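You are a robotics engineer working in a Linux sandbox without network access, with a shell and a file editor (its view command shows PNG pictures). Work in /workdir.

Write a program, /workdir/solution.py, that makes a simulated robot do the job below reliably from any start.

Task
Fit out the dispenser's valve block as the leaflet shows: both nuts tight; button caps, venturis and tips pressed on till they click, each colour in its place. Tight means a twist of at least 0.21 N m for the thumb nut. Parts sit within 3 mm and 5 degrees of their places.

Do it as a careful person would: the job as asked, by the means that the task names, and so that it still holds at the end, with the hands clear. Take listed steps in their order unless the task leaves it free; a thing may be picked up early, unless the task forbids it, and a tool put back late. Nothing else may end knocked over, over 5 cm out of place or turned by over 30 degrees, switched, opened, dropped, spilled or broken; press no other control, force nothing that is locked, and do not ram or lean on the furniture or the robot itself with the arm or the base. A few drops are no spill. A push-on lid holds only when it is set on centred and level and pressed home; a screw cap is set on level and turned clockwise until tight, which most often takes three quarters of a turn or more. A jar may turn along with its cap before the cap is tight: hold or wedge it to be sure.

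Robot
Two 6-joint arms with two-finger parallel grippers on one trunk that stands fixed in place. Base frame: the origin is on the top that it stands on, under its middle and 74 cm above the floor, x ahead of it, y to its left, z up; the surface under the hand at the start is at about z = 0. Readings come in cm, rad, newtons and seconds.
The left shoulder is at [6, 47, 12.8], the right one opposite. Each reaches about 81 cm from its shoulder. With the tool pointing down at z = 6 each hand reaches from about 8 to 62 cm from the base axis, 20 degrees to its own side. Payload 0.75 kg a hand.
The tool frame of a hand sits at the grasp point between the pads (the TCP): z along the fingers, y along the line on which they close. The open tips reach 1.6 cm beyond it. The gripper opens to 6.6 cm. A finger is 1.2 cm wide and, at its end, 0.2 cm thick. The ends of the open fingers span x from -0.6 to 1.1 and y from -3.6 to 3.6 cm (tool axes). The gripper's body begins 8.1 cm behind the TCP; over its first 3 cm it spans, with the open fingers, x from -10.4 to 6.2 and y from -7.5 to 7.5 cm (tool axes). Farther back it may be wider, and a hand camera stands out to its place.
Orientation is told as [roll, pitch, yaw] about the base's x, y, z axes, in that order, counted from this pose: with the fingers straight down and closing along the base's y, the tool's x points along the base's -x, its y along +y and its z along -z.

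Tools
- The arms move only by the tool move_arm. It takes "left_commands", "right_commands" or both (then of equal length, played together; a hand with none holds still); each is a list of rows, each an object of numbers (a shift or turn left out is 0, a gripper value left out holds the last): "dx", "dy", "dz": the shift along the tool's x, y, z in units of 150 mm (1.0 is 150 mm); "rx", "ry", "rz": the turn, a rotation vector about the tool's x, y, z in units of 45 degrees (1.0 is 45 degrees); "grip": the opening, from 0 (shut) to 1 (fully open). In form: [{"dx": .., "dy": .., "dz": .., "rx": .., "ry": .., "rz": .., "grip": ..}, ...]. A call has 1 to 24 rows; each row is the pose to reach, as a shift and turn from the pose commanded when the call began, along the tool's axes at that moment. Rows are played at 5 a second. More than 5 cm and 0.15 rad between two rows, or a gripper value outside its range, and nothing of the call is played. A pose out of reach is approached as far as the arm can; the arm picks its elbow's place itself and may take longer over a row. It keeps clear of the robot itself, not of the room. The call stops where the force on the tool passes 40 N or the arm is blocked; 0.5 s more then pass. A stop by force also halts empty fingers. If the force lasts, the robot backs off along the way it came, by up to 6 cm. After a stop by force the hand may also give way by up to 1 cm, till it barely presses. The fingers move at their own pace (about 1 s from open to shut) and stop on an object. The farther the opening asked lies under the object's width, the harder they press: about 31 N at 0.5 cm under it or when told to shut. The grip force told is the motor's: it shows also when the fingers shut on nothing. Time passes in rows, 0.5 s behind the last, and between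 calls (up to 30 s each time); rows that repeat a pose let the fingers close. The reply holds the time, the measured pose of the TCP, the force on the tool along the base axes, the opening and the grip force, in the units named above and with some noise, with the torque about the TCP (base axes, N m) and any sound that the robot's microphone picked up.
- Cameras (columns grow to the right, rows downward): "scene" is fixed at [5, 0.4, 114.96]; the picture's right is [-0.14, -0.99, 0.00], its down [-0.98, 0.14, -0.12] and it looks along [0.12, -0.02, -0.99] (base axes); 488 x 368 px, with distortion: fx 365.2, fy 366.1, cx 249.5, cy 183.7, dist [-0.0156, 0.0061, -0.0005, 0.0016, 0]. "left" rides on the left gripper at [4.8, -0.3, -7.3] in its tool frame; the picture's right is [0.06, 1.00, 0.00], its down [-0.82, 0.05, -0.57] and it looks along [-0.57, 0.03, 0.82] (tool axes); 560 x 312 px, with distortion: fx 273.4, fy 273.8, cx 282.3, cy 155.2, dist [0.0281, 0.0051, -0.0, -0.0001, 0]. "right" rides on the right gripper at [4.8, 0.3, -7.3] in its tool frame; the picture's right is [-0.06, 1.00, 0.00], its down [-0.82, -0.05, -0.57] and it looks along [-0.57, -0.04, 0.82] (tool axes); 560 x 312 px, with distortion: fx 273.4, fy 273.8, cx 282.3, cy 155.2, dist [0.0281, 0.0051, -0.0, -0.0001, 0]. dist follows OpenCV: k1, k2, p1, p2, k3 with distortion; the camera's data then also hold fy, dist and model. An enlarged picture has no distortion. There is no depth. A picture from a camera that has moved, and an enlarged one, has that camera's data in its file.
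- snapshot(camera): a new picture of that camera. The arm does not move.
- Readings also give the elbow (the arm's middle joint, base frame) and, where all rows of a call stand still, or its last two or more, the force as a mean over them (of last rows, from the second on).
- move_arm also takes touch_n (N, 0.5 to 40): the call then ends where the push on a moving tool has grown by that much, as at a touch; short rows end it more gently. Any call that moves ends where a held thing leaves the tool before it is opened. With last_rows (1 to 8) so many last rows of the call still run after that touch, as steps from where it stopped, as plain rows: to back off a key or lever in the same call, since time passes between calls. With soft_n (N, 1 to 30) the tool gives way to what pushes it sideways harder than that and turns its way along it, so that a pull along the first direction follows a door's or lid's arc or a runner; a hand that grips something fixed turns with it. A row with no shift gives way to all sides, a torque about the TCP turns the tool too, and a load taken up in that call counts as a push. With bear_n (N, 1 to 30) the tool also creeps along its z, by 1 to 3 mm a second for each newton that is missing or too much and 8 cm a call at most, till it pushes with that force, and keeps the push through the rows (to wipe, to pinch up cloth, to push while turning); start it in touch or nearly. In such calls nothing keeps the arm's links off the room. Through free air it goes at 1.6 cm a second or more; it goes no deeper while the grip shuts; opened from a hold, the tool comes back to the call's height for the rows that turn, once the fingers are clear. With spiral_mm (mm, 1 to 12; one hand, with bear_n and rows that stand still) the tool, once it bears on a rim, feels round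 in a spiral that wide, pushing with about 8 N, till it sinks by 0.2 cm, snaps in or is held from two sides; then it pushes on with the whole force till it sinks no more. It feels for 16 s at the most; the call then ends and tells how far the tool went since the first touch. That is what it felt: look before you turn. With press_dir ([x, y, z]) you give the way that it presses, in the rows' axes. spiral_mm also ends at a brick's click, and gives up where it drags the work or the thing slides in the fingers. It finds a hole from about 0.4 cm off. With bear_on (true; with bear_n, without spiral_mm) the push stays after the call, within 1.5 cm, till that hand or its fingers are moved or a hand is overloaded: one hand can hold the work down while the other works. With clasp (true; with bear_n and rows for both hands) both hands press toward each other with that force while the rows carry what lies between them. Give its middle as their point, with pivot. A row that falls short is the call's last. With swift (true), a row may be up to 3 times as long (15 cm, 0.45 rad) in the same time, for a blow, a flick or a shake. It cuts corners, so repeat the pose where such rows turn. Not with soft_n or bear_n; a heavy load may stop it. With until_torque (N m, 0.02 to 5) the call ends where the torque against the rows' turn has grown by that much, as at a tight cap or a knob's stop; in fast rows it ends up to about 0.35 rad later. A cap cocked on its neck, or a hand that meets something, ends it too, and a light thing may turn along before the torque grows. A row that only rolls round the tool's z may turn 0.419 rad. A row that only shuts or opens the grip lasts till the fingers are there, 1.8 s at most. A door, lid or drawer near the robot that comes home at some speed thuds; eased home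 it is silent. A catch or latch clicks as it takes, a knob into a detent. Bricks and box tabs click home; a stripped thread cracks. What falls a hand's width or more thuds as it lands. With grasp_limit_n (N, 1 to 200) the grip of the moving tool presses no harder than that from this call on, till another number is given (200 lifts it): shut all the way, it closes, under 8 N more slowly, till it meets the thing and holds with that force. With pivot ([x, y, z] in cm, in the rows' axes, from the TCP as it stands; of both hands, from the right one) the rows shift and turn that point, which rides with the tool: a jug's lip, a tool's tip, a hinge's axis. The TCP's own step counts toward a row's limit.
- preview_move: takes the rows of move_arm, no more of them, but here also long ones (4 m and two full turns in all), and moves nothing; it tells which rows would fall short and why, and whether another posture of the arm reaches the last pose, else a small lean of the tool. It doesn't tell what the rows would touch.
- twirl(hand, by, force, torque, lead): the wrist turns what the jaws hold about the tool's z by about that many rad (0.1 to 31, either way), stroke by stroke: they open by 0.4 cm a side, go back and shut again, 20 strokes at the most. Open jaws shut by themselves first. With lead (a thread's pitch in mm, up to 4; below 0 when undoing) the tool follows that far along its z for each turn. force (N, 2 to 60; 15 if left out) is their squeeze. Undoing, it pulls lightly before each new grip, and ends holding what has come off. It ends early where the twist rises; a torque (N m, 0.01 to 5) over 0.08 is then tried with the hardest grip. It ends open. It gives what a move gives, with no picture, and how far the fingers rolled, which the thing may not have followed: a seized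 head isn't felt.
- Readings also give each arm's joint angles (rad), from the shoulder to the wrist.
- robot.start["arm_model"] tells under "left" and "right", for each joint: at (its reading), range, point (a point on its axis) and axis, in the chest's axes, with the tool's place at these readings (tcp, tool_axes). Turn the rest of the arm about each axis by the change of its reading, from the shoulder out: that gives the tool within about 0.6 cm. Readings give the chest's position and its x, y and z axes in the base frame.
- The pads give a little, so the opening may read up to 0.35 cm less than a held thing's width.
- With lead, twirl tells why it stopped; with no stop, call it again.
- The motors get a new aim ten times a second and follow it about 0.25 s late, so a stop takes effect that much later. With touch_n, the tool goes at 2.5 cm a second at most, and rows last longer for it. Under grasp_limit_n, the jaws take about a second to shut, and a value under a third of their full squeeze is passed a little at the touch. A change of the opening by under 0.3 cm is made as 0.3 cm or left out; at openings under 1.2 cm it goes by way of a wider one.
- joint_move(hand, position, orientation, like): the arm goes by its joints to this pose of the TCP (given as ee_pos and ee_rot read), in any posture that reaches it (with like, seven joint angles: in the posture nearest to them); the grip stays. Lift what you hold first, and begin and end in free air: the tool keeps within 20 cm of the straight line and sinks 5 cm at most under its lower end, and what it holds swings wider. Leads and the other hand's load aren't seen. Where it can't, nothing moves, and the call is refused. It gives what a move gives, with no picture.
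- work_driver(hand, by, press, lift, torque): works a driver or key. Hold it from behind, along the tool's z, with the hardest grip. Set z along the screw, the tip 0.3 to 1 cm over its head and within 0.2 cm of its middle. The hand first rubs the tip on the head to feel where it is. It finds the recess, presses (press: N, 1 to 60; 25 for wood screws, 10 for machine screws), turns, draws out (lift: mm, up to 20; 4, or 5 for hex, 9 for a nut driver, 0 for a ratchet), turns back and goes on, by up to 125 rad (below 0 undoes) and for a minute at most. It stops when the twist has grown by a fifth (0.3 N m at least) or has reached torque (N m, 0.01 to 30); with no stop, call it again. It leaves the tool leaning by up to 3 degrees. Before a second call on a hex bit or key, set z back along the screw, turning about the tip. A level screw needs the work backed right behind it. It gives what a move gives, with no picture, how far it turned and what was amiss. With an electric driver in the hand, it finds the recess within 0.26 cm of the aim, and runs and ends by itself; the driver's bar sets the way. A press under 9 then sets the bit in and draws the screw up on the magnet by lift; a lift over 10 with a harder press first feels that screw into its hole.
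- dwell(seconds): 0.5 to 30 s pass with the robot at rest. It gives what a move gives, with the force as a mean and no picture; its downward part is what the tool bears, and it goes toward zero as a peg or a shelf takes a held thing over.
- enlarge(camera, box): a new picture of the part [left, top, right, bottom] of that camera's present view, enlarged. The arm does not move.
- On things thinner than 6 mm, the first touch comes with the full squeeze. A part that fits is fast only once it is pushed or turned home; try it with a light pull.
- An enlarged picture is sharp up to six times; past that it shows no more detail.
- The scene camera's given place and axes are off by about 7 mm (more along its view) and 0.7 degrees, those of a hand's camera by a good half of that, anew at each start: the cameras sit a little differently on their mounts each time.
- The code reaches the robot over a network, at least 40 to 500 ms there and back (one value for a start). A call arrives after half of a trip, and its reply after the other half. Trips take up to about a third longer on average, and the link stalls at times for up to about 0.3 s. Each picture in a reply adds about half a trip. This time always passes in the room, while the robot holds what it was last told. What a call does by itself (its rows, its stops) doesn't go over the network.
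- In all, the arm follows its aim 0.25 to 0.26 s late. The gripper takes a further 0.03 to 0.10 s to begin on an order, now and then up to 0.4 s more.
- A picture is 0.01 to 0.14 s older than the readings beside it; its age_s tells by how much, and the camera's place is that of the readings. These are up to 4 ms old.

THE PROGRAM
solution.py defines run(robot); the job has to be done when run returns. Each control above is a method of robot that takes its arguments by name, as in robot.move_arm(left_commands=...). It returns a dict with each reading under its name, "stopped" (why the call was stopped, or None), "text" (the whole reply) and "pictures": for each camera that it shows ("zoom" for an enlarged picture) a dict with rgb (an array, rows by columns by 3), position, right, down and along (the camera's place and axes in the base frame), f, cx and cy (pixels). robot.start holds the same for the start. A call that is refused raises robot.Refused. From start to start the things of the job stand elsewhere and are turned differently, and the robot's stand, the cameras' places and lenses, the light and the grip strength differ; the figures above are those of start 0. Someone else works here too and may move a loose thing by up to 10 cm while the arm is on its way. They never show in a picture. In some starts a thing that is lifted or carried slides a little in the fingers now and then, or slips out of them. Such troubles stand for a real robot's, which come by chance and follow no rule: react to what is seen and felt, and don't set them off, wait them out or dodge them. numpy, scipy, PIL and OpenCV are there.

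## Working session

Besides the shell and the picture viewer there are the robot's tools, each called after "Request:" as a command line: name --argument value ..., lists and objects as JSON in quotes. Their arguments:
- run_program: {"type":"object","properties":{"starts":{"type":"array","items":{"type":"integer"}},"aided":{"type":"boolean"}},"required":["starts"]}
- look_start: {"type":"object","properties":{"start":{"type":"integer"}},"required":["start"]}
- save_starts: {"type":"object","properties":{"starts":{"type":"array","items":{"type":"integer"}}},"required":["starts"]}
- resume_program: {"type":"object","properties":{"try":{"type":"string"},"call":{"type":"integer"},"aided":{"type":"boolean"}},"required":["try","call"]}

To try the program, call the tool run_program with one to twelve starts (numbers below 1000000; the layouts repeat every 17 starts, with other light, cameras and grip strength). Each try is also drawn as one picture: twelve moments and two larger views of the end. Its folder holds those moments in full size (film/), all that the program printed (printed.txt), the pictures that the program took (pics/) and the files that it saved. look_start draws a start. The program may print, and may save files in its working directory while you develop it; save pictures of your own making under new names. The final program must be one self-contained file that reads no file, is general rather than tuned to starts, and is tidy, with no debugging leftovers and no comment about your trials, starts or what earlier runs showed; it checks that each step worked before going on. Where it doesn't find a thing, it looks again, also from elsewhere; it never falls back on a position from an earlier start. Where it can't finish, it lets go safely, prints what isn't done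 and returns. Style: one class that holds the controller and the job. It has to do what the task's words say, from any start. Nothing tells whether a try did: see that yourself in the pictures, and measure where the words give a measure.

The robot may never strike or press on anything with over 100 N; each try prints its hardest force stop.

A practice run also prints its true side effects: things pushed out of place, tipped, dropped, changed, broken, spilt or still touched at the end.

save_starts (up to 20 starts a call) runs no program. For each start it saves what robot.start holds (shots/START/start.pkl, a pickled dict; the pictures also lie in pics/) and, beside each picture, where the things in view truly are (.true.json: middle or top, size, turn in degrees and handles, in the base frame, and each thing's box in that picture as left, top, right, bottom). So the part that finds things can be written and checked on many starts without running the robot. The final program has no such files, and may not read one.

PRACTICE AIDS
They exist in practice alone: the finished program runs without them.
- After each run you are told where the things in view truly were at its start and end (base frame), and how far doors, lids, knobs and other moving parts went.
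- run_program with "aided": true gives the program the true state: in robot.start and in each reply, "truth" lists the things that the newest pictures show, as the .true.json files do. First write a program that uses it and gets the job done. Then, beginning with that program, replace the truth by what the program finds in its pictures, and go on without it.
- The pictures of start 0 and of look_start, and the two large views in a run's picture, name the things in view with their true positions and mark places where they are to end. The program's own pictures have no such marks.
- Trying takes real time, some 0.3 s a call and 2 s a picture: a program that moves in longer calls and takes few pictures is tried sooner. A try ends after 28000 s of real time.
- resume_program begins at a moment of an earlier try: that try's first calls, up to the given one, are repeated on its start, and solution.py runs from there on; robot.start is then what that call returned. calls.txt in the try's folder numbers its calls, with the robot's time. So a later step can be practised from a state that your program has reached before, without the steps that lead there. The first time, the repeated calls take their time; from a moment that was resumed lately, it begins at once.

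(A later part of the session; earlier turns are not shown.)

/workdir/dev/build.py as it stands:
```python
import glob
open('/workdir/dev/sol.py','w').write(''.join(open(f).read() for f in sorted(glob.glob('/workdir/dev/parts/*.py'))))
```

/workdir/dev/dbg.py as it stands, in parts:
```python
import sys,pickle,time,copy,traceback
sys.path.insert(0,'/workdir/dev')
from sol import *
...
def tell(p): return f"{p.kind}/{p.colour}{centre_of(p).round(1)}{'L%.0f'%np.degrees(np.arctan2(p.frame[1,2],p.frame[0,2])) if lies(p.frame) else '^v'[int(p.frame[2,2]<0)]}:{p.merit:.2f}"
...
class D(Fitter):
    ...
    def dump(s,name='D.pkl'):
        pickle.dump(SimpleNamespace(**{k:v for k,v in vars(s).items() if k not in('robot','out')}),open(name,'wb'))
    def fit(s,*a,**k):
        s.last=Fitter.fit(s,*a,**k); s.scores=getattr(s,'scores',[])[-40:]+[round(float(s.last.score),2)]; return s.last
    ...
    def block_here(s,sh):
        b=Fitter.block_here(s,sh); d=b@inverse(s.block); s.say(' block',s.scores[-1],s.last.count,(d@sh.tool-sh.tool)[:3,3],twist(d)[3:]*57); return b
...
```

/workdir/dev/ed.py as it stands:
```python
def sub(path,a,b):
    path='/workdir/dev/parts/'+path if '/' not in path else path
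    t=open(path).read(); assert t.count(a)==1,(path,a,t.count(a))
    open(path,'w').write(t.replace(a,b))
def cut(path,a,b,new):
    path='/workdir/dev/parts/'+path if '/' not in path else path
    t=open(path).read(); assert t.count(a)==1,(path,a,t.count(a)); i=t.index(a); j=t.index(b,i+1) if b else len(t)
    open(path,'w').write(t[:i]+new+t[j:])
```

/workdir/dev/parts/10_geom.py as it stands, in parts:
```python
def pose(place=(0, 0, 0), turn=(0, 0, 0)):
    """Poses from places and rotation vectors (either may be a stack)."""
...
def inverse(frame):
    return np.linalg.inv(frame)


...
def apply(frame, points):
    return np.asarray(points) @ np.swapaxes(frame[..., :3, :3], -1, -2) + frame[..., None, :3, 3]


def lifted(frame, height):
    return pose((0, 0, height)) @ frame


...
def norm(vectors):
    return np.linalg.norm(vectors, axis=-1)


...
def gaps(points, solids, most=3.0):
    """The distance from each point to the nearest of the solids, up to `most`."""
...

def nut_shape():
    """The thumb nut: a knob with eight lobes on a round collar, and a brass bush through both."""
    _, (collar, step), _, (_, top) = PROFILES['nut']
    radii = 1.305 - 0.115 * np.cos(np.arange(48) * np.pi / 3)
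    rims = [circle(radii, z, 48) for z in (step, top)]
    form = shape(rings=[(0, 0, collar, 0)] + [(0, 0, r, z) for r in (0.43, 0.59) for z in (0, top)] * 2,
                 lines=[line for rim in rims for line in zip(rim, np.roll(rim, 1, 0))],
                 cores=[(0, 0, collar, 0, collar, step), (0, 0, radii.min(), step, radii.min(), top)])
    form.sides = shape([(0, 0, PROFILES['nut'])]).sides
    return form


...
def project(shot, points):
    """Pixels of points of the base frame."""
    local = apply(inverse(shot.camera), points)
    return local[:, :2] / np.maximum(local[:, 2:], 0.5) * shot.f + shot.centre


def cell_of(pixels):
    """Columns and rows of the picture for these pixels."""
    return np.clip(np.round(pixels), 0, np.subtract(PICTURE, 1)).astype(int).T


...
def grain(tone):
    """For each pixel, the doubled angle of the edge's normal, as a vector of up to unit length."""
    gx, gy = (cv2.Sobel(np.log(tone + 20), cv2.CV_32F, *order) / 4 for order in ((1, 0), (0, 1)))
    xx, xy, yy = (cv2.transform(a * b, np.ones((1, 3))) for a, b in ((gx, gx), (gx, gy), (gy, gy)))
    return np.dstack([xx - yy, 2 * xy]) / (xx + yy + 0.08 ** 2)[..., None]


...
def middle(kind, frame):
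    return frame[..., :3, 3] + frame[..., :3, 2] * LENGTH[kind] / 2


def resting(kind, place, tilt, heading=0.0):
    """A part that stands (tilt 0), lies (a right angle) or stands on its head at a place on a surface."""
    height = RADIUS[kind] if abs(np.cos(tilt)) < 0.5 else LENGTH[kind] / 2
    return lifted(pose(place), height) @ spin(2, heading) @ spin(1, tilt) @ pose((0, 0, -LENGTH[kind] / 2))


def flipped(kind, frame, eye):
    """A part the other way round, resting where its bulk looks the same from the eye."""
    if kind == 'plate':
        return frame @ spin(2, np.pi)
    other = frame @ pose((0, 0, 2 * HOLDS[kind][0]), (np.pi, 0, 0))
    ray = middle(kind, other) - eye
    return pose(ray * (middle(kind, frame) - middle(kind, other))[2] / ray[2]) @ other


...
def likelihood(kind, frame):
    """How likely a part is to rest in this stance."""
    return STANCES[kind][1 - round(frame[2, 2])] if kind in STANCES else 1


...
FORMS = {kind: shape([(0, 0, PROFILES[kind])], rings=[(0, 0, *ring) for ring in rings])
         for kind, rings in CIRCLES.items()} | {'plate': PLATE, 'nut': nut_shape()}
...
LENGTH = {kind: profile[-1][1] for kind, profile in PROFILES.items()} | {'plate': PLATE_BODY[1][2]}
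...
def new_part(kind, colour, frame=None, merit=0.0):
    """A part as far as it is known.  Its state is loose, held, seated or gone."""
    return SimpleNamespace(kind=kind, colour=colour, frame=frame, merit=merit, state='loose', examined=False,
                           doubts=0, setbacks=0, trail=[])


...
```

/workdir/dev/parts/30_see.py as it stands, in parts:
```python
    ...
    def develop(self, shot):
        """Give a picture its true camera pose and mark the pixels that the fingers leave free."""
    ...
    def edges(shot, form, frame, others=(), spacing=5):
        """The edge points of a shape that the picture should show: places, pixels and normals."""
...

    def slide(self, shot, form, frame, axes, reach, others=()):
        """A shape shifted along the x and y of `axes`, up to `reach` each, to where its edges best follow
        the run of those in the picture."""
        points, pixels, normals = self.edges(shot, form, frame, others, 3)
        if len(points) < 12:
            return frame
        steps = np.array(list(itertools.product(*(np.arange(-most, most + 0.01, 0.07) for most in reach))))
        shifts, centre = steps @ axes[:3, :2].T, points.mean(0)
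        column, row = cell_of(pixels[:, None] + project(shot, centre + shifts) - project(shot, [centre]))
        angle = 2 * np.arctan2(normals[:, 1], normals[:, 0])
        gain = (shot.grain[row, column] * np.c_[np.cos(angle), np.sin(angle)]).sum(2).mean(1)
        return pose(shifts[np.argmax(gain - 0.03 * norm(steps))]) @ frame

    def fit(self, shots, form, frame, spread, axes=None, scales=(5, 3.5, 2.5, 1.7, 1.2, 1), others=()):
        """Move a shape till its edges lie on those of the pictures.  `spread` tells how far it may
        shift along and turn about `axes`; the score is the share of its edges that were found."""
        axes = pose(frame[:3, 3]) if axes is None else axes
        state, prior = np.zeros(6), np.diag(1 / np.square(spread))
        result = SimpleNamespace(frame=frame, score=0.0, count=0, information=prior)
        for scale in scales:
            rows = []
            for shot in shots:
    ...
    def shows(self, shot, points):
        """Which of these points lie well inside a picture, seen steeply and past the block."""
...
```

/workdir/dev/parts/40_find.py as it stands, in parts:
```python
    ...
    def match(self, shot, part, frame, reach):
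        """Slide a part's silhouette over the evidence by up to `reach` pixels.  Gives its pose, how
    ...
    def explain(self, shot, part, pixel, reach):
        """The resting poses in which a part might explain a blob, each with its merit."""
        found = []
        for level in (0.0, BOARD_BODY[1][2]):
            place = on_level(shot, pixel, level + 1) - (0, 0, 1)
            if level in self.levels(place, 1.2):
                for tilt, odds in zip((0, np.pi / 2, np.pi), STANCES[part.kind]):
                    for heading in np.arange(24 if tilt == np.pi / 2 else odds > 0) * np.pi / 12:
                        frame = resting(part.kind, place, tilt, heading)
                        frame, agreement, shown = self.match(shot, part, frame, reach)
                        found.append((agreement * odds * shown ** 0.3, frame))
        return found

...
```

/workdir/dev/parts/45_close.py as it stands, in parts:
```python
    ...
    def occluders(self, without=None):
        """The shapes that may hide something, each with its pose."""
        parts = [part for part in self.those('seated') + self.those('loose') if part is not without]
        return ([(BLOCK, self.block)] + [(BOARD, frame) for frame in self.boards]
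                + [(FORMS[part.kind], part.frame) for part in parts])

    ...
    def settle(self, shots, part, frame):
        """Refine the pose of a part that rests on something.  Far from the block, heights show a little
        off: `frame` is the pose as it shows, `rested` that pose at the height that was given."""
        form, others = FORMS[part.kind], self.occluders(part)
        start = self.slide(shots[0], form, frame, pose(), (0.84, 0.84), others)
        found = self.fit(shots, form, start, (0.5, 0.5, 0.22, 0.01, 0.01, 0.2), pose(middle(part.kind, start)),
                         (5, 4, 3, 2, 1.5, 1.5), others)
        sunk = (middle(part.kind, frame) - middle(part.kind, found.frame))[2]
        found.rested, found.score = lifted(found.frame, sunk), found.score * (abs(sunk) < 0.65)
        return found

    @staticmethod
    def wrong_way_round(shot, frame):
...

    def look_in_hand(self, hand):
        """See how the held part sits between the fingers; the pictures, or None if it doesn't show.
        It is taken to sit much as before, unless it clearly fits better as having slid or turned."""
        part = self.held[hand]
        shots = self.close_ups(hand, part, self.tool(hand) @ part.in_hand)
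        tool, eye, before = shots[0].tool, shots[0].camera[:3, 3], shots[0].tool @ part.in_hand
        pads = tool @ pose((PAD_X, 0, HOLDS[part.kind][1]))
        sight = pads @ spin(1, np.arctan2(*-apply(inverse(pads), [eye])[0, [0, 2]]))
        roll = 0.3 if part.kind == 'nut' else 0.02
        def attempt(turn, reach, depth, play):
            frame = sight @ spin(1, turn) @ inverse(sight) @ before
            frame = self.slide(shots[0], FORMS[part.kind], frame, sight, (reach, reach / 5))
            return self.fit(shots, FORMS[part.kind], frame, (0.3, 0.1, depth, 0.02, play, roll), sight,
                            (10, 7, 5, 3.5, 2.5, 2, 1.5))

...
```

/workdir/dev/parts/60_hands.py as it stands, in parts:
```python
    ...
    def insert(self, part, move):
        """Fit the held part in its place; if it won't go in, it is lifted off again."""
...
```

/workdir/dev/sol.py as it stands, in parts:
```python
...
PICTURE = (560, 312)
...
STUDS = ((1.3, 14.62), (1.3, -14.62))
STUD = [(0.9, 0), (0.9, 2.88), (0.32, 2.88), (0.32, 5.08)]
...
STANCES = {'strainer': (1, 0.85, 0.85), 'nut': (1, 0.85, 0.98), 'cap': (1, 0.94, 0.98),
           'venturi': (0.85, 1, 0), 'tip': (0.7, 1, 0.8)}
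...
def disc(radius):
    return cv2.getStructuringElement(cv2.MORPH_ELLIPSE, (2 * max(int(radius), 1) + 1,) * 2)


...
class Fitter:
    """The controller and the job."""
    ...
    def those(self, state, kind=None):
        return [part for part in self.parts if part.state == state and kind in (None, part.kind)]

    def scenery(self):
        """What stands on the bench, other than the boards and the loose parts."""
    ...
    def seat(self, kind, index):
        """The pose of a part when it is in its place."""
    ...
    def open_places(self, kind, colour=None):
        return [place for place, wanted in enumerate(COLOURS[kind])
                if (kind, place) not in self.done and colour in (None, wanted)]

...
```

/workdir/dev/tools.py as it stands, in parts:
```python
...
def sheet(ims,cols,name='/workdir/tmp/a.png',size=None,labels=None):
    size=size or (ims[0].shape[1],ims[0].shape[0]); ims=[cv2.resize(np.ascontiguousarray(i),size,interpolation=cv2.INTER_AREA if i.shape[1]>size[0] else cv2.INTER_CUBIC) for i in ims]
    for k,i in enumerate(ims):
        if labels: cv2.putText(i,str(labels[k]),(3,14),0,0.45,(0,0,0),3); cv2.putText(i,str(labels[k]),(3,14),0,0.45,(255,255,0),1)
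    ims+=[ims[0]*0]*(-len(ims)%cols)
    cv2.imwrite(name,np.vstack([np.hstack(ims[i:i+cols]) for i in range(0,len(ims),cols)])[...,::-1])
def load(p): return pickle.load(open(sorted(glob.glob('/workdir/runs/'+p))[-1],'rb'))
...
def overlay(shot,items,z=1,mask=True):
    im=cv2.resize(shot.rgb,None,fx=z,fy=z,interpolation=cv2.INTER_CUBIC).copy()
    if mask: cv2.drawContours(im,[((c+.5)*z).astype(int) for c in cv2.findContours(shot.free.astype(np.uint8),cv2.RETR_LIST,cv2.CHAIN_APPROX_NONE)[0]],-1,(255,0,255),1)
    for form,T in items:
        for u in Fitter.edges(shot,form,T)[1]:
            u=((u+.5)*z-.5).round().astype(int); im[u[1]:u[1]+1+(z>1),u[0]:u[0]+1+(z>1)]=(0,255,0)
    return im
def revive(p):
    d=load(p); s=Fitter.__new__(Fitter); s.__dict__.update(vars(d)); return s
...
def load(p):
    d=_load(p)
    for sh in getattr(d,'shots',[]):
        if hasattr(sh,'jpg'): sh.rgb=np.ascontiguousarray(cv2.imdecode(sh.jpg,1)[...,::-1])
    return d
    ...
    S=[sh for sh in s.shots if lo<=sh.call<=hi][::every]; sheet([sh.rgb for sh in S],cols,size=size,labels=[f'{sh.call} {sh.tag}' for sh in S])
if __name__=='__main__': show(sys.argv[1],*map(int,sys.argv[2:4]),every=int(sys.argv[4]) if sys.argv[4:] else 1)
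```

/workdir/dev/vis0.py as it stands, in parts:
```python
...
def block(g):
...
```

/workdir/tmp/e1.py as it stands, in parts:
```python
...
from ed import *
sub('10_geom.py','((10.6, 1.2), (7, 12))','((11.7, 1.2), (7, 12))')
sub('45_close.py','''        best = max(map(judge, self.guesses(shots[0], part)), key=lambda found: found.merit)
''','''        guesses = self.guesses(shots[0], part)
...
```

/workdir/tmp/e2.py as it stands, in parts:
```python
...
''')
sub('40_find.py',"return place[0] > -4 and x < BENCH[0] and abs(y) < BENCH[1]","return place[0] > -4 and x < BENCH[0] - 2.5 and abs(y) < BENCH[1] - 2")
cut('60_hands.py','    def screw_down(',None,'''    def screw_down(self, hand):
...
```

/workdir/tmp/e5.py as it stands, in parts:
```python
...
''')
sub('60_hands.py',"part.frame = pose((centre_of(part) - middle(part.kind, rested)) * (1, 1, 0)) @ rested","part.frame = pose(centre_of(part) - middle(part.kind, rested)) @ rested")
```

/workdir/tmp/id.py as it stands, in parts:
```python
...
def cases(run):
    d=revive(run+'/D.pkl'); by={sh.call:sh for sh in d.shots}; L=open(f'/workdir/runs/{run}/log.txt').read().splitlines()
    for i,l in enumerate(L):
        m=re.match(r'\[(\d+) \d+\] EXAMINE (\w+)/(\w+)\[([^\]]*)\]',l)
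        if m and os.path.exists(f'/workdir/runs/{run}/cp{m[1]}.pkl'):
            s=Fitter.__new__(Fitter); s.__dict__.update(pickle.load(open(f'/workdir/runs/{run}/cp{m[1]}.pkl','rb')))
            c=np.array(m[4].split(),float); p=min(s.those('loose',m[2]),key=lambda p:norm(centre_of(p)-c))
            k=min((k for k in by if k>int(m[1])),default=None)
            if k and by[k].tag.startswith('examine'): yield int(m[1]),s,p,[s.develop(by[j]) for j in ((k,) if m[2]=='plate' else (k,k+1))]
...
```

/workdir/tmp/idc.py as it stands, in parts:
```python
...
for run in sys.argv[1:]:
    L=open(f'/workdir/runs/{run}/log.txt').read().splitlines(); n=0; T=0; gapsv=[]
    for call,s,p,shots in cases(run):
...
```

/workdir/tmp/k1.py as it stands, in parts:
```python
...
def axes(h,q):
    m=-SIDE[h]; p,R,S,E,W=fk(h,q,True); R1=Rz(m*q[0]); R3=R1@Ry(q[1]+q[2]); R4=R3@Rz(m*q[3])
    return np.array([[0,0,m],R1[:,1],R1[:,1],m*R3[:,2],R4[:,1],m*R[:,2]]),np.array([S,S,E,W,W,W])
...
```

View /workdir/tmp/a.png

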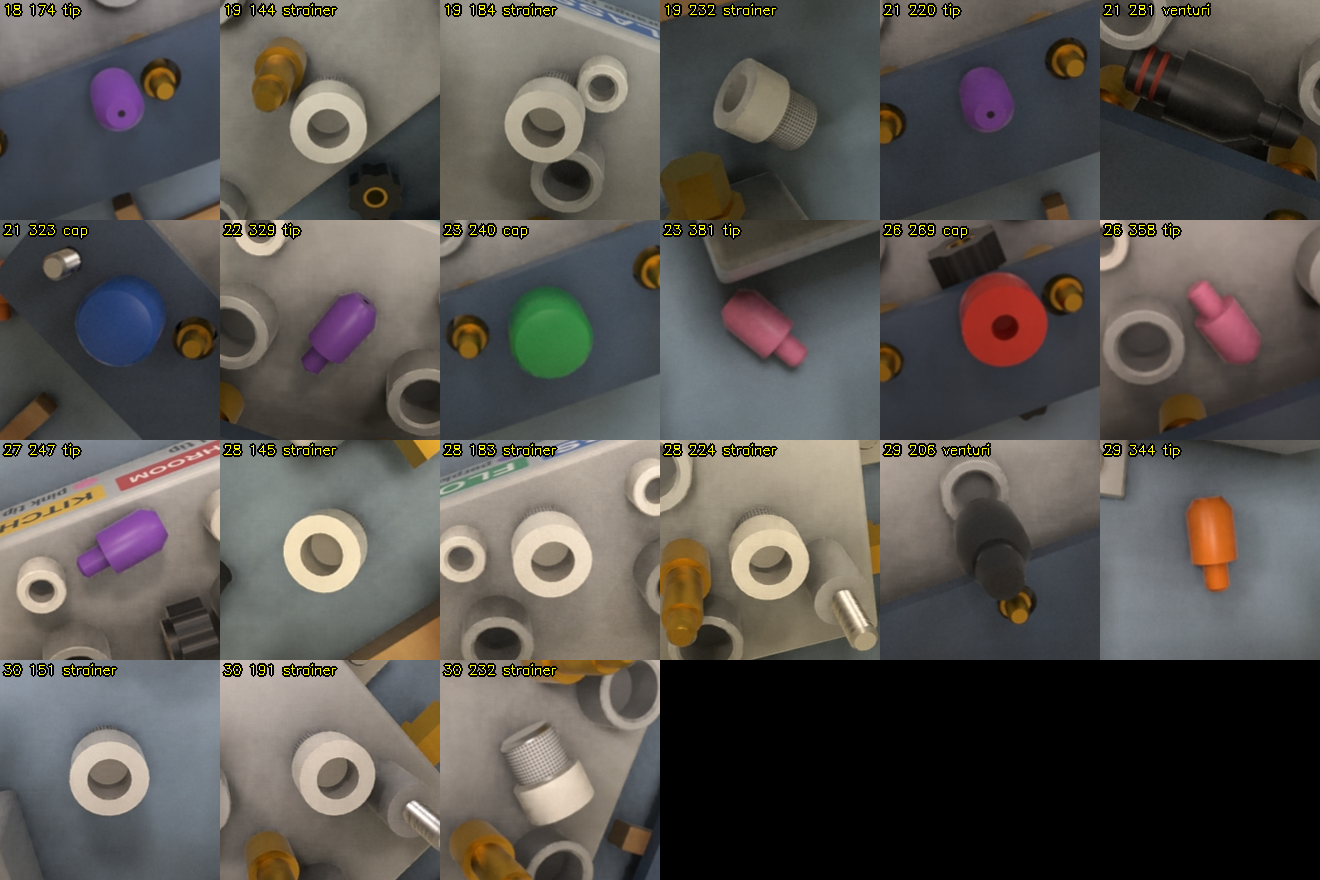

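```bash
cd /workdir; python - <<'E'
import sys; sys.path.insert(0,'dev')
from ed import *
cut('30_see.py','''    def slide(self''','''    def fit(self''','''    def following(self, shots, form, frame, shifts, others=()):
        """How well the edges of a shape follow the run of those in the pictures, for each of these shifts."""
        total, count = np.zeros(len(shifts)), 12
        for shot in shots:
            points, _, normals = self.edges(shot, form, frame, others, 4)
            column, row = cell_of(project(shot, (points + shifts[:, None]).reshape(-1, 3)))
            angle = 2 * np.arctan2(normals[:, 1], normals[:, 0])
            total += shot.grain[row, column].reshape(len(shifts), -1) @ np.c_[np.cos(angle), np.sin(angle)].ravel()
            count += len(points)
        return total / count

    def slide(self, shots, form, frame, axes, reach, others=()):
        """A shape shifted along the x and y of `axes`, up to `reach` each, to where it best fits the pictures."""
        shifts = grid(*reach, 0.07) @ axes[:3, :3].T
        gain = self.following(shots, form, frame, shifts, others) - 0.03 * norm(shifts)
        return pose(shifts[gain.argmax()]) @ frame

''')
sub('10_geom.py','''def nut_shape():''','''def grid(x, y, step):
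    """Level points a step apart, up to so far from the origin along x and y."""
    rows = [step * np.arange(-round(most / step), round(most / step) + 1) for most in (x, y, 0)]
    return np.stack(np.meshgrid(*rows), -1).reshape(-1, 3)


def nut_shape():''')
sub('10_geom.py','''def flipped(''','''def stances(kind):
    """The tilts and headings in which a part may rest."""
    return [(tilt, heading * np.pi / 12) for tilt, odds in zip((0, np.pi / 2, np.pi), STANCES[kind])
            for heading in range(24 if tilt == np.pi / 2 else odds > 0)]


def flipped(''')
cut('40_find.py','''                for tilt, odds in zip''','''        return found

    def spot''','''                for stance in stances(part.kind):
                    frame, agreement, shown = self.match(shot, part, resting(part.kind, place, *stance), reach)
                    found.append((agreement * likelihood(part.kind, frame) * shown ** 0.3, frame))
''')
sub('45_close.py',"self.slide(shots[0], form,","self.slide(shots, form,")
sub('45_close.py',"self.slide(shots[0], FORMS","self.slide(shots, FORMS")
sub('60_hands.py',"self.slide(shots[0], form,","self.slide(shots, form,")
sub('45_close.py','''    def look_in_hand(self''','''    def comb(self, shots, part):
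        """The likeliest poses in which these pictures show a part on the block, on the plate or in a seat."""
        kind, fixed, shifts, found = part.kind, self.scenery(), grid(2.4, 2.4, 0.12), []
        places = [grid(4.7, 14.1, 4.7) + (-1.8, 0, level) for level in (0, 1.35)]
        places += [grid(0, 14.1, 4.7) + (STUDS[0][0], 0, STUD[1][1] + LENGTH['plate'])] * len(self.those('seated', 'plate'))
        for place in apply(self.block, np.vstack(places)):
            showing = [shot for shot in shots if self.shows(shot, [place + (0, 0, 1)])[0]]
            room = gaps(place + shifts + (0, 0, 0.75), fixed) > 0.5
            for stance in stances(kind) if room.any() else ():
                frame = resting(kind, place, *stance)
                gain = self.following(showing, FORMS[kind], frame, shifts[room])
                found.append((gain.max(), pose(shifts[room][gain.argmax()]) @ frame))
        frames = [frame for _, frame in sorted(found, key=lambda item: -item[0])[:12]]
        return frames + [lifted(self.seat(kind, place), rise) for place in self.open_places(kind) for rise in (0, 0.7)]

    def look_in_hand(self''')
E
python dev/build.py
cat > tmp/cb.py <<'E'
import sys,re,os; sys.path.insert(0,'/workdir/dev')
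from tools import *
import dbg
def drops(run):
    d=revive(run+'/D.pkl'); L=open(f'/workdir/runs/{run}/log.txt').read().splitlines()
    for i,l in enumerate(L):
        m=re.match(r'\[(\d+) \d+\] DROPPED (\w+) (\w+)',l)
        if not m: continue
        t=next(x for x in L[i:] if 'truth' in x); end=int(t[1:].split()[0])
        s=Fitter.__new__(Fitter); s.__dict__.update(pickle.load(open(f'/workdir/runs/{run}/cp{m[1]}.pkl','rb')))
        yield int(m[1]),s,new_part(m[2],m[3]),[s.develop(sh) for sh in d.shots if int(m[1])<sh.call<=end],re.sub(r'\s+',' ',t.split('truth')[1].replace('array',''))
if __name__=='__main__':
  ims=[];lab=[]
  for run in sys.argv[2:]:
    for call,s,p,shots,truth in drops('035_start'+run):
        t=time.process_time()
        for sh in shots: sh.camera=s.block@inverse(s.block_here(sh))@sh.camera
        F=[s.settle(shots,p,g) for g in s.comb(shots,p)]; R=[]
        for k,f in sorted(enumerate(F),key=lambda f:-f[1].score):
            if f.count>60 and all(norm(middle(p.kind,f.frame)-middle(p.kind,g.frame))>1.5 for _,g in R): R.append((k,f))
        print(run,call,p.kind,len(shots),truth[-42:],'|',*[f"{k}:{f.score:.2f}/{f.count}"+dbg.tell(new_part('%s'%p.kind,'',inverse(s.block)@f.frame)).split('/')[1][:-5] for k,f in R[:3]],'%.0fs'%(time.process_time()-t),flush=True)
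        f=R[0][1]; c=middle(p.kind,f.frame); sh=max(shots,key=lambda sh:len(s.edges(sh,FORMS[p.kind],f.frame,s.occluders())[0]))
        ims.append(cv2.getRectSubPix(overlay(sh,[(FORMS[p.kind],f.frame)],2,False),(200,200),tuple(map(float,project(sh,[c])[0]*2)))); lab.append(f'{run} {call} {p.kind} {f.score:.2f}')
        pickle.dump((ims,lab),open(f'tmp/cb{sys.argv[1]}.pkl','wb'))
E
export OMP_NUM_THREADS=1; (timeout 570 python tmp/cb.py 0 18 19 21 22 23 > tmp/o1.txt 2>&1 &  timeout 570 python tmp/cb.py 1 26 27 28 29 30 > tmp/o2.txt 2>&1; wait); cat tmp/o1.txt tmp/o2.txt | sed 's/  */ /g'
```

```text
18 153 tip 8 ng tip', ([-0.3 , -5.23, 5.32]), -95.0, 0) | 0:0.84/134[-0.7 -4.9 5.2]^ 18:0.54/89[-7. -9.9 1.6]^ 12:0.50/89[-7. 9.9 1.6]^ 27s
18 193 nut 8 False | 0:0.88/486[ 1.6 -8.5 4.4]^ 6:0.51/604[-0.7 2. 5. ]L180 4:0.48/546[-0.7 -7.5 4.9]L-180 79s
18 240 venturi 8 False | 12:0.51/253[-3.4 9.7 2.9]^ 18:0.48/238[-3.3 -9.7 2.9]^ 0:0.46/251[-0.7 -4.9 4.1]^ 62s
18 290 venturi 8 False | 12:0.51/240[-3.4 9.7 2.8]^ 18:0.45/239[-3.4 -9.7 2.8]^ 1:0.44/252[-0.8 -4.9 4.1]^ 63s
19 122 strainer 8 trainer', ([ 1.86, -2.6 , 3.03]), -6.0, 0) | 0:0.94/271[ 1.9 -2.6 3. ]^ 18:0.59/136[ 2.7 -10. 1.3]^ 12:0.55/162[2.5 9.8 1.5]^ 28s
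19 163 strainer 8 trainer', ([-5.8 , 8.62, 1.43]), 179.0, 0) | 10:0.93/246[ 1.9 -2.6 3. ]^ 18:0.59/162[ 2.6 -10. 1.5]^ 12:0.55/166[ 2.6 10. 1.5]^ 28s
19 211 strainer 8 ainer', ([ 5.13, 18.99, -2.87]), 21.0, 82) | 2:0.93/250[ 1.9 -2.6 3. ]^ 4:0.61/242[ 2.5 -10. 2.4]v 12:0.59/161[ 2.4 10.1 1.4]^ 28s
19 252 nut 8 False | 2:0.86/871[-6. -0.7 1.4]L148 7:0.60/472[-5.8 8.6 2. ]^ 6:0.48/515[1.3 4.2 2.7]L-62 65s
21 152 nut 8 False | 1:0.86/462[-7.6 -6.8 0.5]^ 8:0.52/498[ -3.2 -10. 1.8]v 5:0.49/505[-3.2 9.8 1.9]v 69s
21 199 tip 8 ering tip', ([0.11, 0.3 , 5.16]), 34.0, 0) | 0:0.83/171[-0.4 0.3 5.2]^ 4:0.64/104[-7.6 -7. 1.5]^ 9:0.62/152[-2.9 -9.9 1.9]L-178 24s
21 258 venturi 8 enturi', ([-1.23, 6.59, 1.16]), 178.0, 90) | 12:0.53/240[-3.4 9.7 2.8]^ 18:0.49/238[-3.3 -9.7 2.8]^ 9:0.48/435[-5.7 -9.3 2.2]L163 57s
21 301 cap 8 n cap', ([ 1.58, -11.99, 4.56]), 126.0, 0) | 3:0.82/220[ 1.1 -12. 4.6]^ 2:0.76/157[-7.6 -6.8 0.7]v 11:0.52/186[-6.9 -6.9 2.2]v 26s
26 186 venturi 8 False | 12:0.50/239[-3.4 9.7 2.8]^ 9:0.45/165[-1.5 10. 1.2]L2 18:0.44/238[-3.4 -9.7 2.9]^ 63s
26 216 nut 8 False | 1:0.92/387[-1.6 0.6 1.4]L-177 10:0.52/379[4.9 2.8 2.7]L-16 11:0.47/242[5.2 5.1 2.7]L16 74s
26 248 cap 8 cap', ([-0.24, 0.53, 4.77]), -158.0, 180) | 0:0.94/285[-0.3 1. 4.6]v 12:0.36/225[-0.7 10.2 4.8]^ 14:0.35/206[-0.9 4.2 4.9]^ 24s
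26 337 tip 8 g tip', ([-3.15, -7.86, 0.97]), 106.0, 90) | 1:0.70/133[-3.2 -7.4 0.8]L16 7:0.52/137[-2.8 -9.9 2. ]L178 12:0.51/90[-6.9 9.9 1.6]^ 24s
27 148 nut 8 False | 10:0.83/514[-3.3 -5.8 1.3]L88 11:0.60/421[-2.6 -6.2 2.7]L-106 1:0.49/696[-0.7 1.9 5. ]L180 67s
27 179 cap 8 False | 0:0.65/155[-2.9 -5.9 1.2]L-105 5:0.53/201[-0.5 4.4 4.9]L-0 10:0.48/213[-0.5 -4.4 5. ]L0 25s
27 226 tip 8 ng tip', ([-7.45, -7.33, 1.05]), 10.0, 90) | 6:0.87/176[-7.3 -7. 0.8]L99 11:0.63/145[-2.7 -5.7 2. ]L-105 18:0.59/106[-6.9 -9.9 1.6]^ 22s
27 304 venturi 8 False | 10:0.55/298[-9. -6.6 1.1]L-180 9:0.50/465[-5.6 -6.1 1. ]L14 8:0.50/276[-3.1 -5.7 2.8]^ 64s
28 123 strainer 8 ainer', ([ 6.64, 18.92, -2.56]), -37.0, 0) | 0:0.89/183[-6.5 6.1 1.4]^ 12:0.64/161[ 2.7 10.1 1.4]^ 7:0.55/249[ 2.5 -9.9 2.5]v 29s
28 163 strainer 8 trainer', ([-6.33, 6.08, 1.44]), 124.0, 0) | 0:0.90/180[-6.5 6.1 1.4]^ 12:0.63/160[ 2.7 10.1 1.5]^ 18:0.59/161[ 2.5 -9.8 1.5]^ 29s
28 203 strainer 8 rainer', ([-0.3 , 12.75, 1.44]), 119.0, 0) | 0:0.93/176[-0.4 12.7 1.4]^ 1:0.89/184[-6.5 6.1 1.4]^ 12:0.61/137[ 2.7 10. 1.3]^ 29s
28 243 nut 8 False | 0:0.85/469[ -5.7 -12.6 0.8]^ 9:0.51/462[-0.3 12.8 0.8]^ 11:0.50/467[ 0.1 -10.1 2.7]L-87 64s
```

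```bash
cd /workdir; python - <<'E'
import sys; sys.path.insert(0,'dev')
from ed import *
cut('45_close.py','''    def comb(self''','''    def look_in_hand''','''    def comb(self, shots, part):
        """The likeliest poses in which these pictures show a part on the block, on the plate or in a seat."""
        kind, fixed, shifts, found = part.kind, self.scenery(), grid(2.4, 2.4, 0.12), []
        tops = [(grid(4.7, 14.1, 4.7) + (-1.8, 0, 0), stances(kind)), (grid(4.7, 14.1, 4.7) + (-1.8, 0, 1.35), [(0, 0)])]
        if self.those('seated', 'plate'):
            tops += [(grid(0, 14.1, 4.7) + (STUDS[0][0], 0, STUD[1][1] + LENGTH['plate']), stances(kind))]
        for places, ways in tops:
            for place in apply(self.block, places):
                showing = [shot for shot in shots if self.shows(shot, [place + (0, 0, 1)])[0]]
                free = shifts[gaps(place + shifts + (0, 0, 0.75), fixed) > 0.5]
                frames = np.array([resting(kind, place, *way) for way in ways])
                gains = np.array([self.following(showing, FORMS[kind], frame, free) for frame in frames])
                found += [(gains[k].max(), pose(free[gains[k].argmax()]) @ frames[k])
                          for k in (np.argsort(-gains.max(1))[:2] if len(free) else ())]
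        frames = [frame for _, frame in sorted(found, key=lambda item: -item[0])[:30]]
        return frames + [lifted(self.seat(kind, place), rise) for place in self.open_places(kind) for rise in (0, 0.7)]

''')
sub('30_see.py',"total += shot.grain[row, column].reshape(len(shifts), -1) @","total += shot.grain[row, column].reshape(len(shifts), 2 * len(points)) @")
E
python dev/build.py
export OMP_NUM_THREADS=1; (timeout 1200 python tmp/cb.py 0 22 23 19 21 > tmp/o1.txt 2>&1 &  timeout 1200 python tmp/cb.py 1 29 30 26 27 > tmp/o2.txt 2>&1; wait); cat tmp/o1.txt tmp/o2.txt | sed 's/  */ /g'
```

```text
22 166 cap 8 False | 17:0.57/200[-3.4 3.7 2.3]^ 7:0.55/224[-0.5 -9.1 4.9]L-0 27:0.54/146[ -2.3 -14.6 1.3]L-180 19s
22 215 venturi 8 False | 28:0.63/109[ 0.6 -16. 1.1]L180 36:0.50/239[-3.4 -9.7 2.8]^ 30:0.46/239[-3.4 9.7 2.9]^ 38s
22 263 venturi 8 False | 30:0.49/251[-3.4 9.7 2.9]^ 36:0.47/238[-3.4 -9.7 2.8]^ 18:0.44/494[-5.9 -3.4 1.2]L179 37s
22 308 tip 8 tip', ([-4.61, -0.32, 0.9 ]), -110.0, 90) | 2:0.84/285[-4.4 -0.1 0.8]L160 20:0.57/146[-1. 3.8 4.4]L161 30:0.55/101[-6.9 9.9 1.6]^ 15s
23 219 cap 8 on cap', ([ 0.36, -0.63, 4.66]), -32.0, 0) | 0:0.90/240[ 0.5 -0.7 4.5]^ 25:0.55/144[-2.4 -7.7 1.3]L-179 21:0.55/147[ -2.4 -14.6 1.3]L-180 17s
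23 311 venturi 8 False | 29:0.53/78[ 1.3 -16.2 1.1]L-179 36:0.46/276[-3.3 -9.6 2.9]^ 26:0.46/131[ 0.9 -1.8 1.1]L-0 35s
23 361 tip 8 tip', ([ 6.82, -15.5 , -3.14]), -47.0, 90) | 15:0.62/102[-2. 15.5 0.8]L-180 4:0.61/122[-2. 5.4 0.8]L-180 23:0.60/101[-2. 8.1 0.8]L180 16s
23 403 nut 8 False | 18:0.59/262[-2. 10.3 1.4]L-180 15:0.58/352[-2. 3.2 1.4]L-180 14:0.57/227[-1.1 -7.1 1.4]L0 43s
19 122 strainer 8 trainer', ([ 1.86, -2.6 , 3.03]), -6.0, 0) | 0:0.94/271[ 1.9 -2.6 3. ]^ 36:0.59/136[ 2.7 -10. 1.3]^ 30:0.55/162[2.5 9.8 1.5]^ 17s
19 163 strainer 8 trainer', ([-5.8 , 8.62, 1.43]), 179.0, 0) | 4:0.93/246[ 1.9 -2.6 3. ]^ 36:0.59/162[ 2.6 -10. 1.5]^ 30:0.55/166[ 2.6 10. 1.5]^ 16s
19 211 strainer 8 ainer', ([ 5.13, 18.99, -2.87]), 21.0, 82) | 4:0.94/250[ 1.9 -2.6 3. ]^ 30:0.59/161[ 2.4 10.1 1.4]^ 37:0.55/167[ 2.6 -10. 1.9]^ 16s
19 252 nut 8 False | 1:0.86/871[-6. -0.7 1.4]L148 2:0.60/472[-5.8 8.6 2. ]^ 8:0.47/460[ 2.7 -10. 2.2]^ 32s
21 152 nut 8 False | 1:0.86/462[-7.6 -6.8 0.5]^ 18:0.61/543[-2.2 -2.2 1.3]L-0 25:0.59/597[-2.2 2.1 1.6]L-0 42s
21 199 tip 8 ering tip', ([0.11, 0.3 , 5.16]), 34.0, 0) | 0:0.83/171[-0.4 0.3 5.2]^ 12:0.65/78[-7.6 -7. 2.7]^ 19:0.59/88[-1.9 -8.5 0.8]L180 17s
21 258 venturi 8 enturi', ([-1.23, 6.59, 1.16]), 178.0, 90) | 23:0.55/141[0.5 5.9 1.2]L-0 30:0.53/240[-3.4 9.7 2.8]^ 36:0.49/238[-3.3 -9.7 2.8]^ 37s
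21 301 cap 8 n cap', ([ 1.58, -11.99, 4.56]), 126.0, 0) | 3:0.82/220[ 1.1 -12. 4.6]^ 2:0.76/157[-7.6 -6.8 0.7]v 7:0.59/277[-0.5 0.2 4.9]L-0 17s
29 183 venturi 8 enturi', ([-2.62, -3.46, 4.51]), 176.0, 0) | 1:0.81/329[-2.7 -3.4 4.4]^ 30:0.51/238[-3.4 9.7 2.9]^ 9:0.47/141[-1.5 9.4 1.1]L-16 37s
29 241 venturi 8 False | 1:0.82/331[-2.7 -3.4 4.4]^ 30:0.51/238[-3.4 9.7 2.8]^ 34:0.49/302[-2.8 -2.9 3. ]^ 37s
29 272 cap 8 False | 7:0.56/225[-0.5 -9.2 5. ]L0 1:0.56/217[-0.5 -4.3 5. ]L-1 0:0.53/214[-0.5 4.5 5. ]L0 16s
29 323 tip 8 tip', ([ 2.36, -19.97, -3.09]), 14.0, 90) | 36:0.58/109[-7. -9.9 1.5]^ 19:0.55/178[-0.8 15.1 4.4]L-0 7:0.55/179[-1.1 -3.8 4.5]L0 15s
30 130 strainer 8 iner', ([-9.07, 19.87, -2.53]), -177.0, 0) | 30:0.56/163[ 2.4 10.1 1.4]^ 36:0.53/135[ 2.7 -10. 1.3]^ 34:0.48/152[ 2.6 -3.4 1.4]^ 17s
30 170 strainer 8 strainer', ([-1.14, 13.61, 1.47]), 4.0, 0) | 0:0.91/181[-1.3 13.7 1.4]^ 36:0.56/135[ 2.7 -10.1 1.4]^ 12:0.56/168[2.7 9.9 2.7]^ 16s
30 212 strainer 8 strainer', ([1.1 , 6.53, 1.17]), 55.0, 81) | 0:0.92/181[-1.3 13.7 1.4]^ 10:0.69/250[0.8 6.5 1.1]L-38 31:0.56/165[ 2.5 10. 2. ]^ 17s
30 250 nut 8 False | 1:0.85/547[-8.1 -6.1 0.6]^ 4:0.57/466[-1.3 13.9 0.7]^ 25:0.53/499[0.8 6.7 1.3]L-118 32s
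26 186 venturi 8 False | 30:0.50/239[-3.4 9.7 2.8]^ 6:0.45/165[-1.5 10. 1.2]L2 36:0.44/238[-3.4 -9.7 2.9]^ 33s
26 216 nut 8 False | 0:0.92/387[-1.6 0.6 1.4]L-177 19:0.71/217[ -0.6 -13.4 1.3]L-180 10:0.64/350[-1.7 2.8 1.3]L-12 42s
26 248 cap 8 cap', ([-0.24, 0.53, 4.77]), -158.0, 180) | 0:0.94/285[-0.3 1. 4.6]v 14:0.86/145[-1.5 0.6 1.3]L3 3:0.52/212[-0.5 4.4 4.9]L-0 16s
26 337 tip 8 g tip', ([-3.15, -7.86, 0.97]), 106.0, 90) | 1:0.70/133[-3.2 -7.4 0.8]L16 26:0.59/117[-1.7 1.6 1.4]^ 16:0.59/112[-1.5 -0.4 1.4]^ 15s
27 148 nut 8 False | 6:0.83/514[-3.3 -5.8 1.3]L88 28:0.77/185[ 4.3 -2.4 1.2]L0 16:0.58/411[-1.9 4.1 1.3]L-180 42s
27 179 cap 8 False | 29:0.66/181[-3.3 -5.8 1.4]L74 9:0.55/208[-0.5 9. 5. ]L0 13:0.55/225[-0.5 -9. 5. ]L1 17s
27 226 tip 8 ng tip', ([-7.45, -7.33, 1.05]), 10.0, 90) | 0:0.87/175[-7.3 -7. 0.8]L100 9:0.62/96[-2. 11.5 0.9]L-180 6:0.60/143[-2.2 -5.5 0.9]L-90 17s
27 304 venturi 8 False | 11:0.61/143[-2. 9.8 1.1]L-0 5:0.55/298[-9. -6.6 1.1]L-180 4:0.50/465[-5.6 -6.1 1. ]L14 41s
```

```bash
cd /workdir; cat > tmp/cb2.py <<'E'
import sys; sys.path.insert(0,'/workdir/dev'); sys.path.insert(0,'/workdir/tmp')
from tools import *
from cb import drops
for call,s,p,shots,truth in drops('035_start19'):
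    if call!=163: continue
    for sh in shots: sh.camera=s.block@inverse(s.block_here(sh))@sh.camera
    g=s.block@resting('strainer',(-5.8,8.62,0),0); f=s.settle(shots,p,g); print(f.score,f.count,(inverse(s.block)@f.frame)[:3,3])
    sh_=grid(1,1,.12); print([round(s.following([sh],FORMS['strainer'],f.frame,sh_).max(),2) for sh in shots],s.following(shots,FORMS['strainer'],f.frame,sh_).max())
    for place in apply(s.block,[(-6.5,9.4,0)]): print([bool(s.shows(sh,[place+(0,0,1)])[0]) for sh in shots])
    sheet([overlay(sh,[(FORMS['strainer'],f.frame)],1) for sh in shots[:4]]+[np.uint8(np.repeat(norm(sh.grain)[...,None],3,2)*255) for sh in shots[:2]],2)
E
python tmp/cb2.py
```

```text
0.9138473224308755 180 [-5.78  8.56  0.06]
[np.float64(0.62), np.float64(0.39), np.float64(0.53), np.float64(0.51), np.float64(0.0), np.float64(0.0), np.float64(0.0), np.float64(0.0)] 0.5874382666156014
[False, False, False, False, False, False, False, False]
```

View /workdir/tmp/a.png

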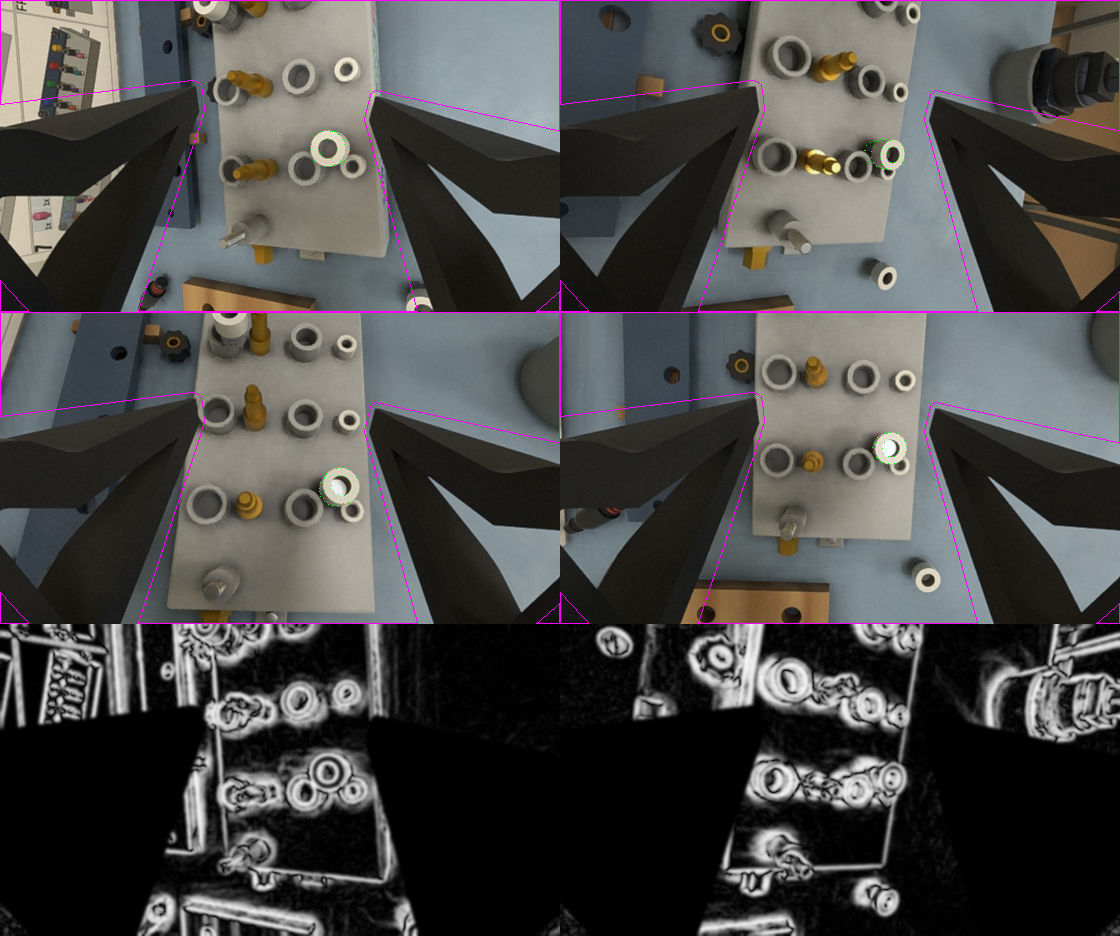

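```bash
cd /workdir; python - <<'E'
import sys; sys.path.insert(0,'dev')
from ed import *
cut('45_close.py','''    def comb(self''','''    def look_in_hand''','''    def strike_out(self, shot):
        """Set a picture right by the block, and leave only the edges that nothing known accounts for."""
        shot.camera = self.block @ inverse(self.block_here(shot)) @ shot.camera
        known, shapes = np.zeros(PICTURE[::-1], np.uint8), self.occluders()
        for form, frame in shapes:
            _, pixels, normals = self.edges(shot, form, frame, shapes, 3)
            column, row = cell_of(pixels + np.arange(-4, 5)[:, None, None] * normals[:, ::-1] * (1, -1))
            known[row, column] = 1
        shot.grain[cv2.dilate(known, disc(2)) > 0] = 0
        return shot

    def comb(self, shots, kind):
        """The likeliest poses in which these pictures show a part on the block, on the plate or in a seat."""
        fixed, shifts, tiles, found = self.scenery(), grid(2.4, 2.4, 0.12), grid(4.7, 14.1, 4.7) - (1.8, 0, 0), []
        tops = [(tiles, stances(kind)), (tiles + (0, 0, 1.35), [(0, 0)])]
        if self.those('seated', 'plate'):
            tops += [(grid(0, 14.1, 4.7) + (STUDS[0][0], 0, STUD[1][1] + LENGTH['plate']), stances(kind))]
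        for places, ways in tops:
            for place in apply(self.block, places):
                free = shifts[gaps(place + shifts + (0, 0, 0.75), fixed) > 0.5]
                frames = np.array([resting(kind, place, *way) for way in ways])
                gains = np.array([self.following(shots, FORMS[kind], frame, free) for frame in frames])
                found += [(gains[k].max(), pose(free[gains[k].argmax()]) @ frames[k])
                          for k in (np.argsort(-gains.max(1))[:3] if len(free) else ())]
        frames = [frame for _, frame in sorted(found, key=lambda item: -item[0])[:30]]
        return frames + [lifted(self.seat(kind, place), rise) for place in self.open_places(kind) for rise in (0, 0.7)]

''')
sub('/workdir/tmp/cb.py',"for sh in shots: sh.camera=s.block@inverse(s.block_here(sh))@sh.camera","shots=[s.strike_out(sh) for sh in shots]")
sub('/workdir/tmp/cb.py',"s.comb(shots,p)","s.comb(shots,p.kind)")
sub('/workdir/tmp/cb.py',"key=lambda f:-f[1].score","key=lambda f:-(f[1].score-0.55)*f[1].count")
E
python dev/build.py
export OMP_NUM_THREADS=1; (timeout 1500 python tmp/cb.py 0 19 21 18 > tmp/o1.txt 2>&1 &  timeout 1500 python tmp/cb.py 1 30 26 27 > tmp/o2.txt 2>&1; wait); cat tmp/o1.txt tmp/o2.txt | sed 's/  */ /g'
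```

```text
19 122 strainer 8 trainer', ([ 1.86, -2.6 , 3.03]), -6.0, 0) | 0:0.94/271[ 1.9 -2.6 3. ]^ 32:0.52/170[3.1 3.7 1.4]^ 31:0.51/164[ 2.5 10. 2. ]^ 23s
19 163 strainer 8 trainer', ([-5.8 , 8.62, 1.43]), 179.0, 0) | 5:0.93/246[ 1.9 -2.6 3. ]^ 0:0.91/180[-5.8 8.6 1.4]^ 36:0.51/143[ 3. -10.1 1.4]^ 22s
19 211 strainer 8 ainer', ([ 5.13, 18.99, -2.87]), 21.0, 82) | 4:0.94/250[ 1.9 -2.6 3. ]^ 0:0.90/180[-5.8 8.6 1.4]^ 36:0.51/142[ 3. -10.2 1.3]^ 21s
19 252 nut 8 False | 4:0.86/871[-6. -0.7 1.4]L148 2:0.57/476[-5.8 8.6 2. ]^ 27:0.48/354[ 1.7 16.5 1.5]L172 46s
21 152 nut 8 False | 2:0.85/521[-7.6 -6.8 0.8]v 27:0.60/525[-2.1 4.1 5. ]L-0 21:0.52/353[ -2.2 -11. 1.2]L179 55s
21 199 tip 8 ering tip', ([0.11, 0.3 , 5.16]), 34.0, 0) | 0:0.83/171[-0.4 0.3 5.2]^ 1:0.62/170[-7.6 -7. 1.6]v 19:0.60/63[ -2.5 -10.5 0.7]L175 19s
21 258 venturi 8 enturi', ([-1.23, 6.59, 1.16]), 178.0, 90) | 25:0.56/169[0.1 6.7 1.1]L-4 14:0.52/252[-0.3 0.2 4.2]^ 30:0.50/255[-3. 9.6 3. ]^ 42s
21 301 cap 8 n cap', ([ 1.58, -11.99, 4.56]), 126.0, 0) | 2:0.82/220[ 1.1 -12. 4.6]^ 6:0.75/158[-7.6 -6.8 0.7]v 19:0.71/84[ -0.6 -12.6 1.3]L0 21s
18 153 tip 8 ng tip', ([-0.3 , -5.23, 5.32]), -95.0, 0) | 0:0.84/134[-0.7 -4.9 5.2]^ 4:0.73/103[-1.9 -4.2 0.8]L179 10:0.56/123[-2. 5.4 0.8]L-180 19s
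18 193 nut 8 False | 0:0.88/486[ 1.6 -8.5 4.4]^ 15:0.74/254[-0.7 -7.9 1.4]L-180 16:0.72/79[-0.2 -4.5 2.1]^ 53s
18 240 venturi 8 False | 0:0.53/152[ 1.6 -8.5 2.7]^ 24:0.47/143[-1.6 9.8 1.1]L-4 2:0.48/254[-0.8 -4.9 4. ]^ 42s
18 290 venturi 8 False | 0:0.53/150[ 1.6 -8.5 2.7]^ 23:0.50/322[-5.2 10. 1.1]L3 30:0.48/243[-3.1 9.8 2.9]^ 48s
30 130 strainer 8 iner', ([-9.07, 19.87, -2.53]), -177.0, 0) | 32:0.58/181[2.7 3.8 1.4]^ 30:0.57/163[ 2.5 10.1 1.4]^ 37:0.52/167[ 2.6 -10.1 2.1]^ 22s
30 170 strainer 8 strainer', ([-1.14, 13.61, 1.47]), 4.0, 0) | 0:0.91/181[-1.3 13.7 1.4]^ 36:0.57/161[ 3. -9.9 1.4]^ 32:0.55/177[3.1 3.7 1.3]^ 21s
30 212 strainer 8 strainer', ([1.1 , 6.53, 1.17]), 55.0, 81) | 0:0.92/181[-1.3 13.7 1.4]^ 3:0.69/251[0.8 6.6 1.2]L-42 32:0.55/172[3.1 3.7 1.4]^ 21s
30 250 nut 8 False | 0:0.85/623[-8.1 -6.1 0.8]v 3:0.57/466[-1.3 13.9 0.7]^ 10:0.55/502[0.8 6.7 1.4]L-117 45s
26 186 venturi 8 False | 8:0.66/76[0.7 9.1 1.2]L167 9:0.47/181[-1.8 10. 1.3]L6 30:0.48/240[-3.1 9.8 2.8]^ 43s
26 216 nut 8 False | 1:0.92/387[-1.6 0.6 1.4]L-177 11:0.62/345[-1.4 2.7 1.3]L165 3:0.46/73[-0.4 7.2 1.3]L0 53s
26 248 cap 8 cap', ([-0.24, 0.53, 4.77]), -158.0, 180) | 0:0.94/285[-0.3 1. 4.6]v 6:0.86/145[-1.5 0.6 1.3]L3 15:0.50/158[-5.7 10. 1.3]L90 21s
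26 337 tip 8 g tip', ([-3.15, -7.86, 0.97]), 106.0, 90) | 11:0.72/131[-3.2 -7.4 0.8]L16 17:0.59/117[-1.7 1.6 1.4]^ 9:0.59/112[-1.5 -0.4 1.4]^ 19s
27 148 nut 8 False | 0:0.83/514[-3.3 -5.8 1.3]L88 20:0.72/157[ 4.2 -11.7 1.3]L0 27:0.41/248[ 4.7 -2.3 1.4]L16 56s
27 179 cap 8 False | 10:0.65/181[-3.3 -5.8 1.4]L74 7:0.56/144[-5.7 9.9 1.3]L87 5:0.51/126[-2.8 -7.9 1.3]L-109 20s
27 226 tip 8 ng tip', ([-7.45, -7.33, 1.05]), 10.0, 90) | 4:0.88/176[-7.3 -7. 0.8]L99 8:0.72/96[-3.7 -5. 0.9]L-102 19:0.63/109[ -1.9 -12. 0.7]L-180 20s
27 304 venturi 8 False | 4:0.57/270[-2.1 -5.5 1. ]L-0 1:0.55/298[-9. -6.6 1.1]L-180 30:0.52/241[-3.1 9.8 2.9]^ 46s
```

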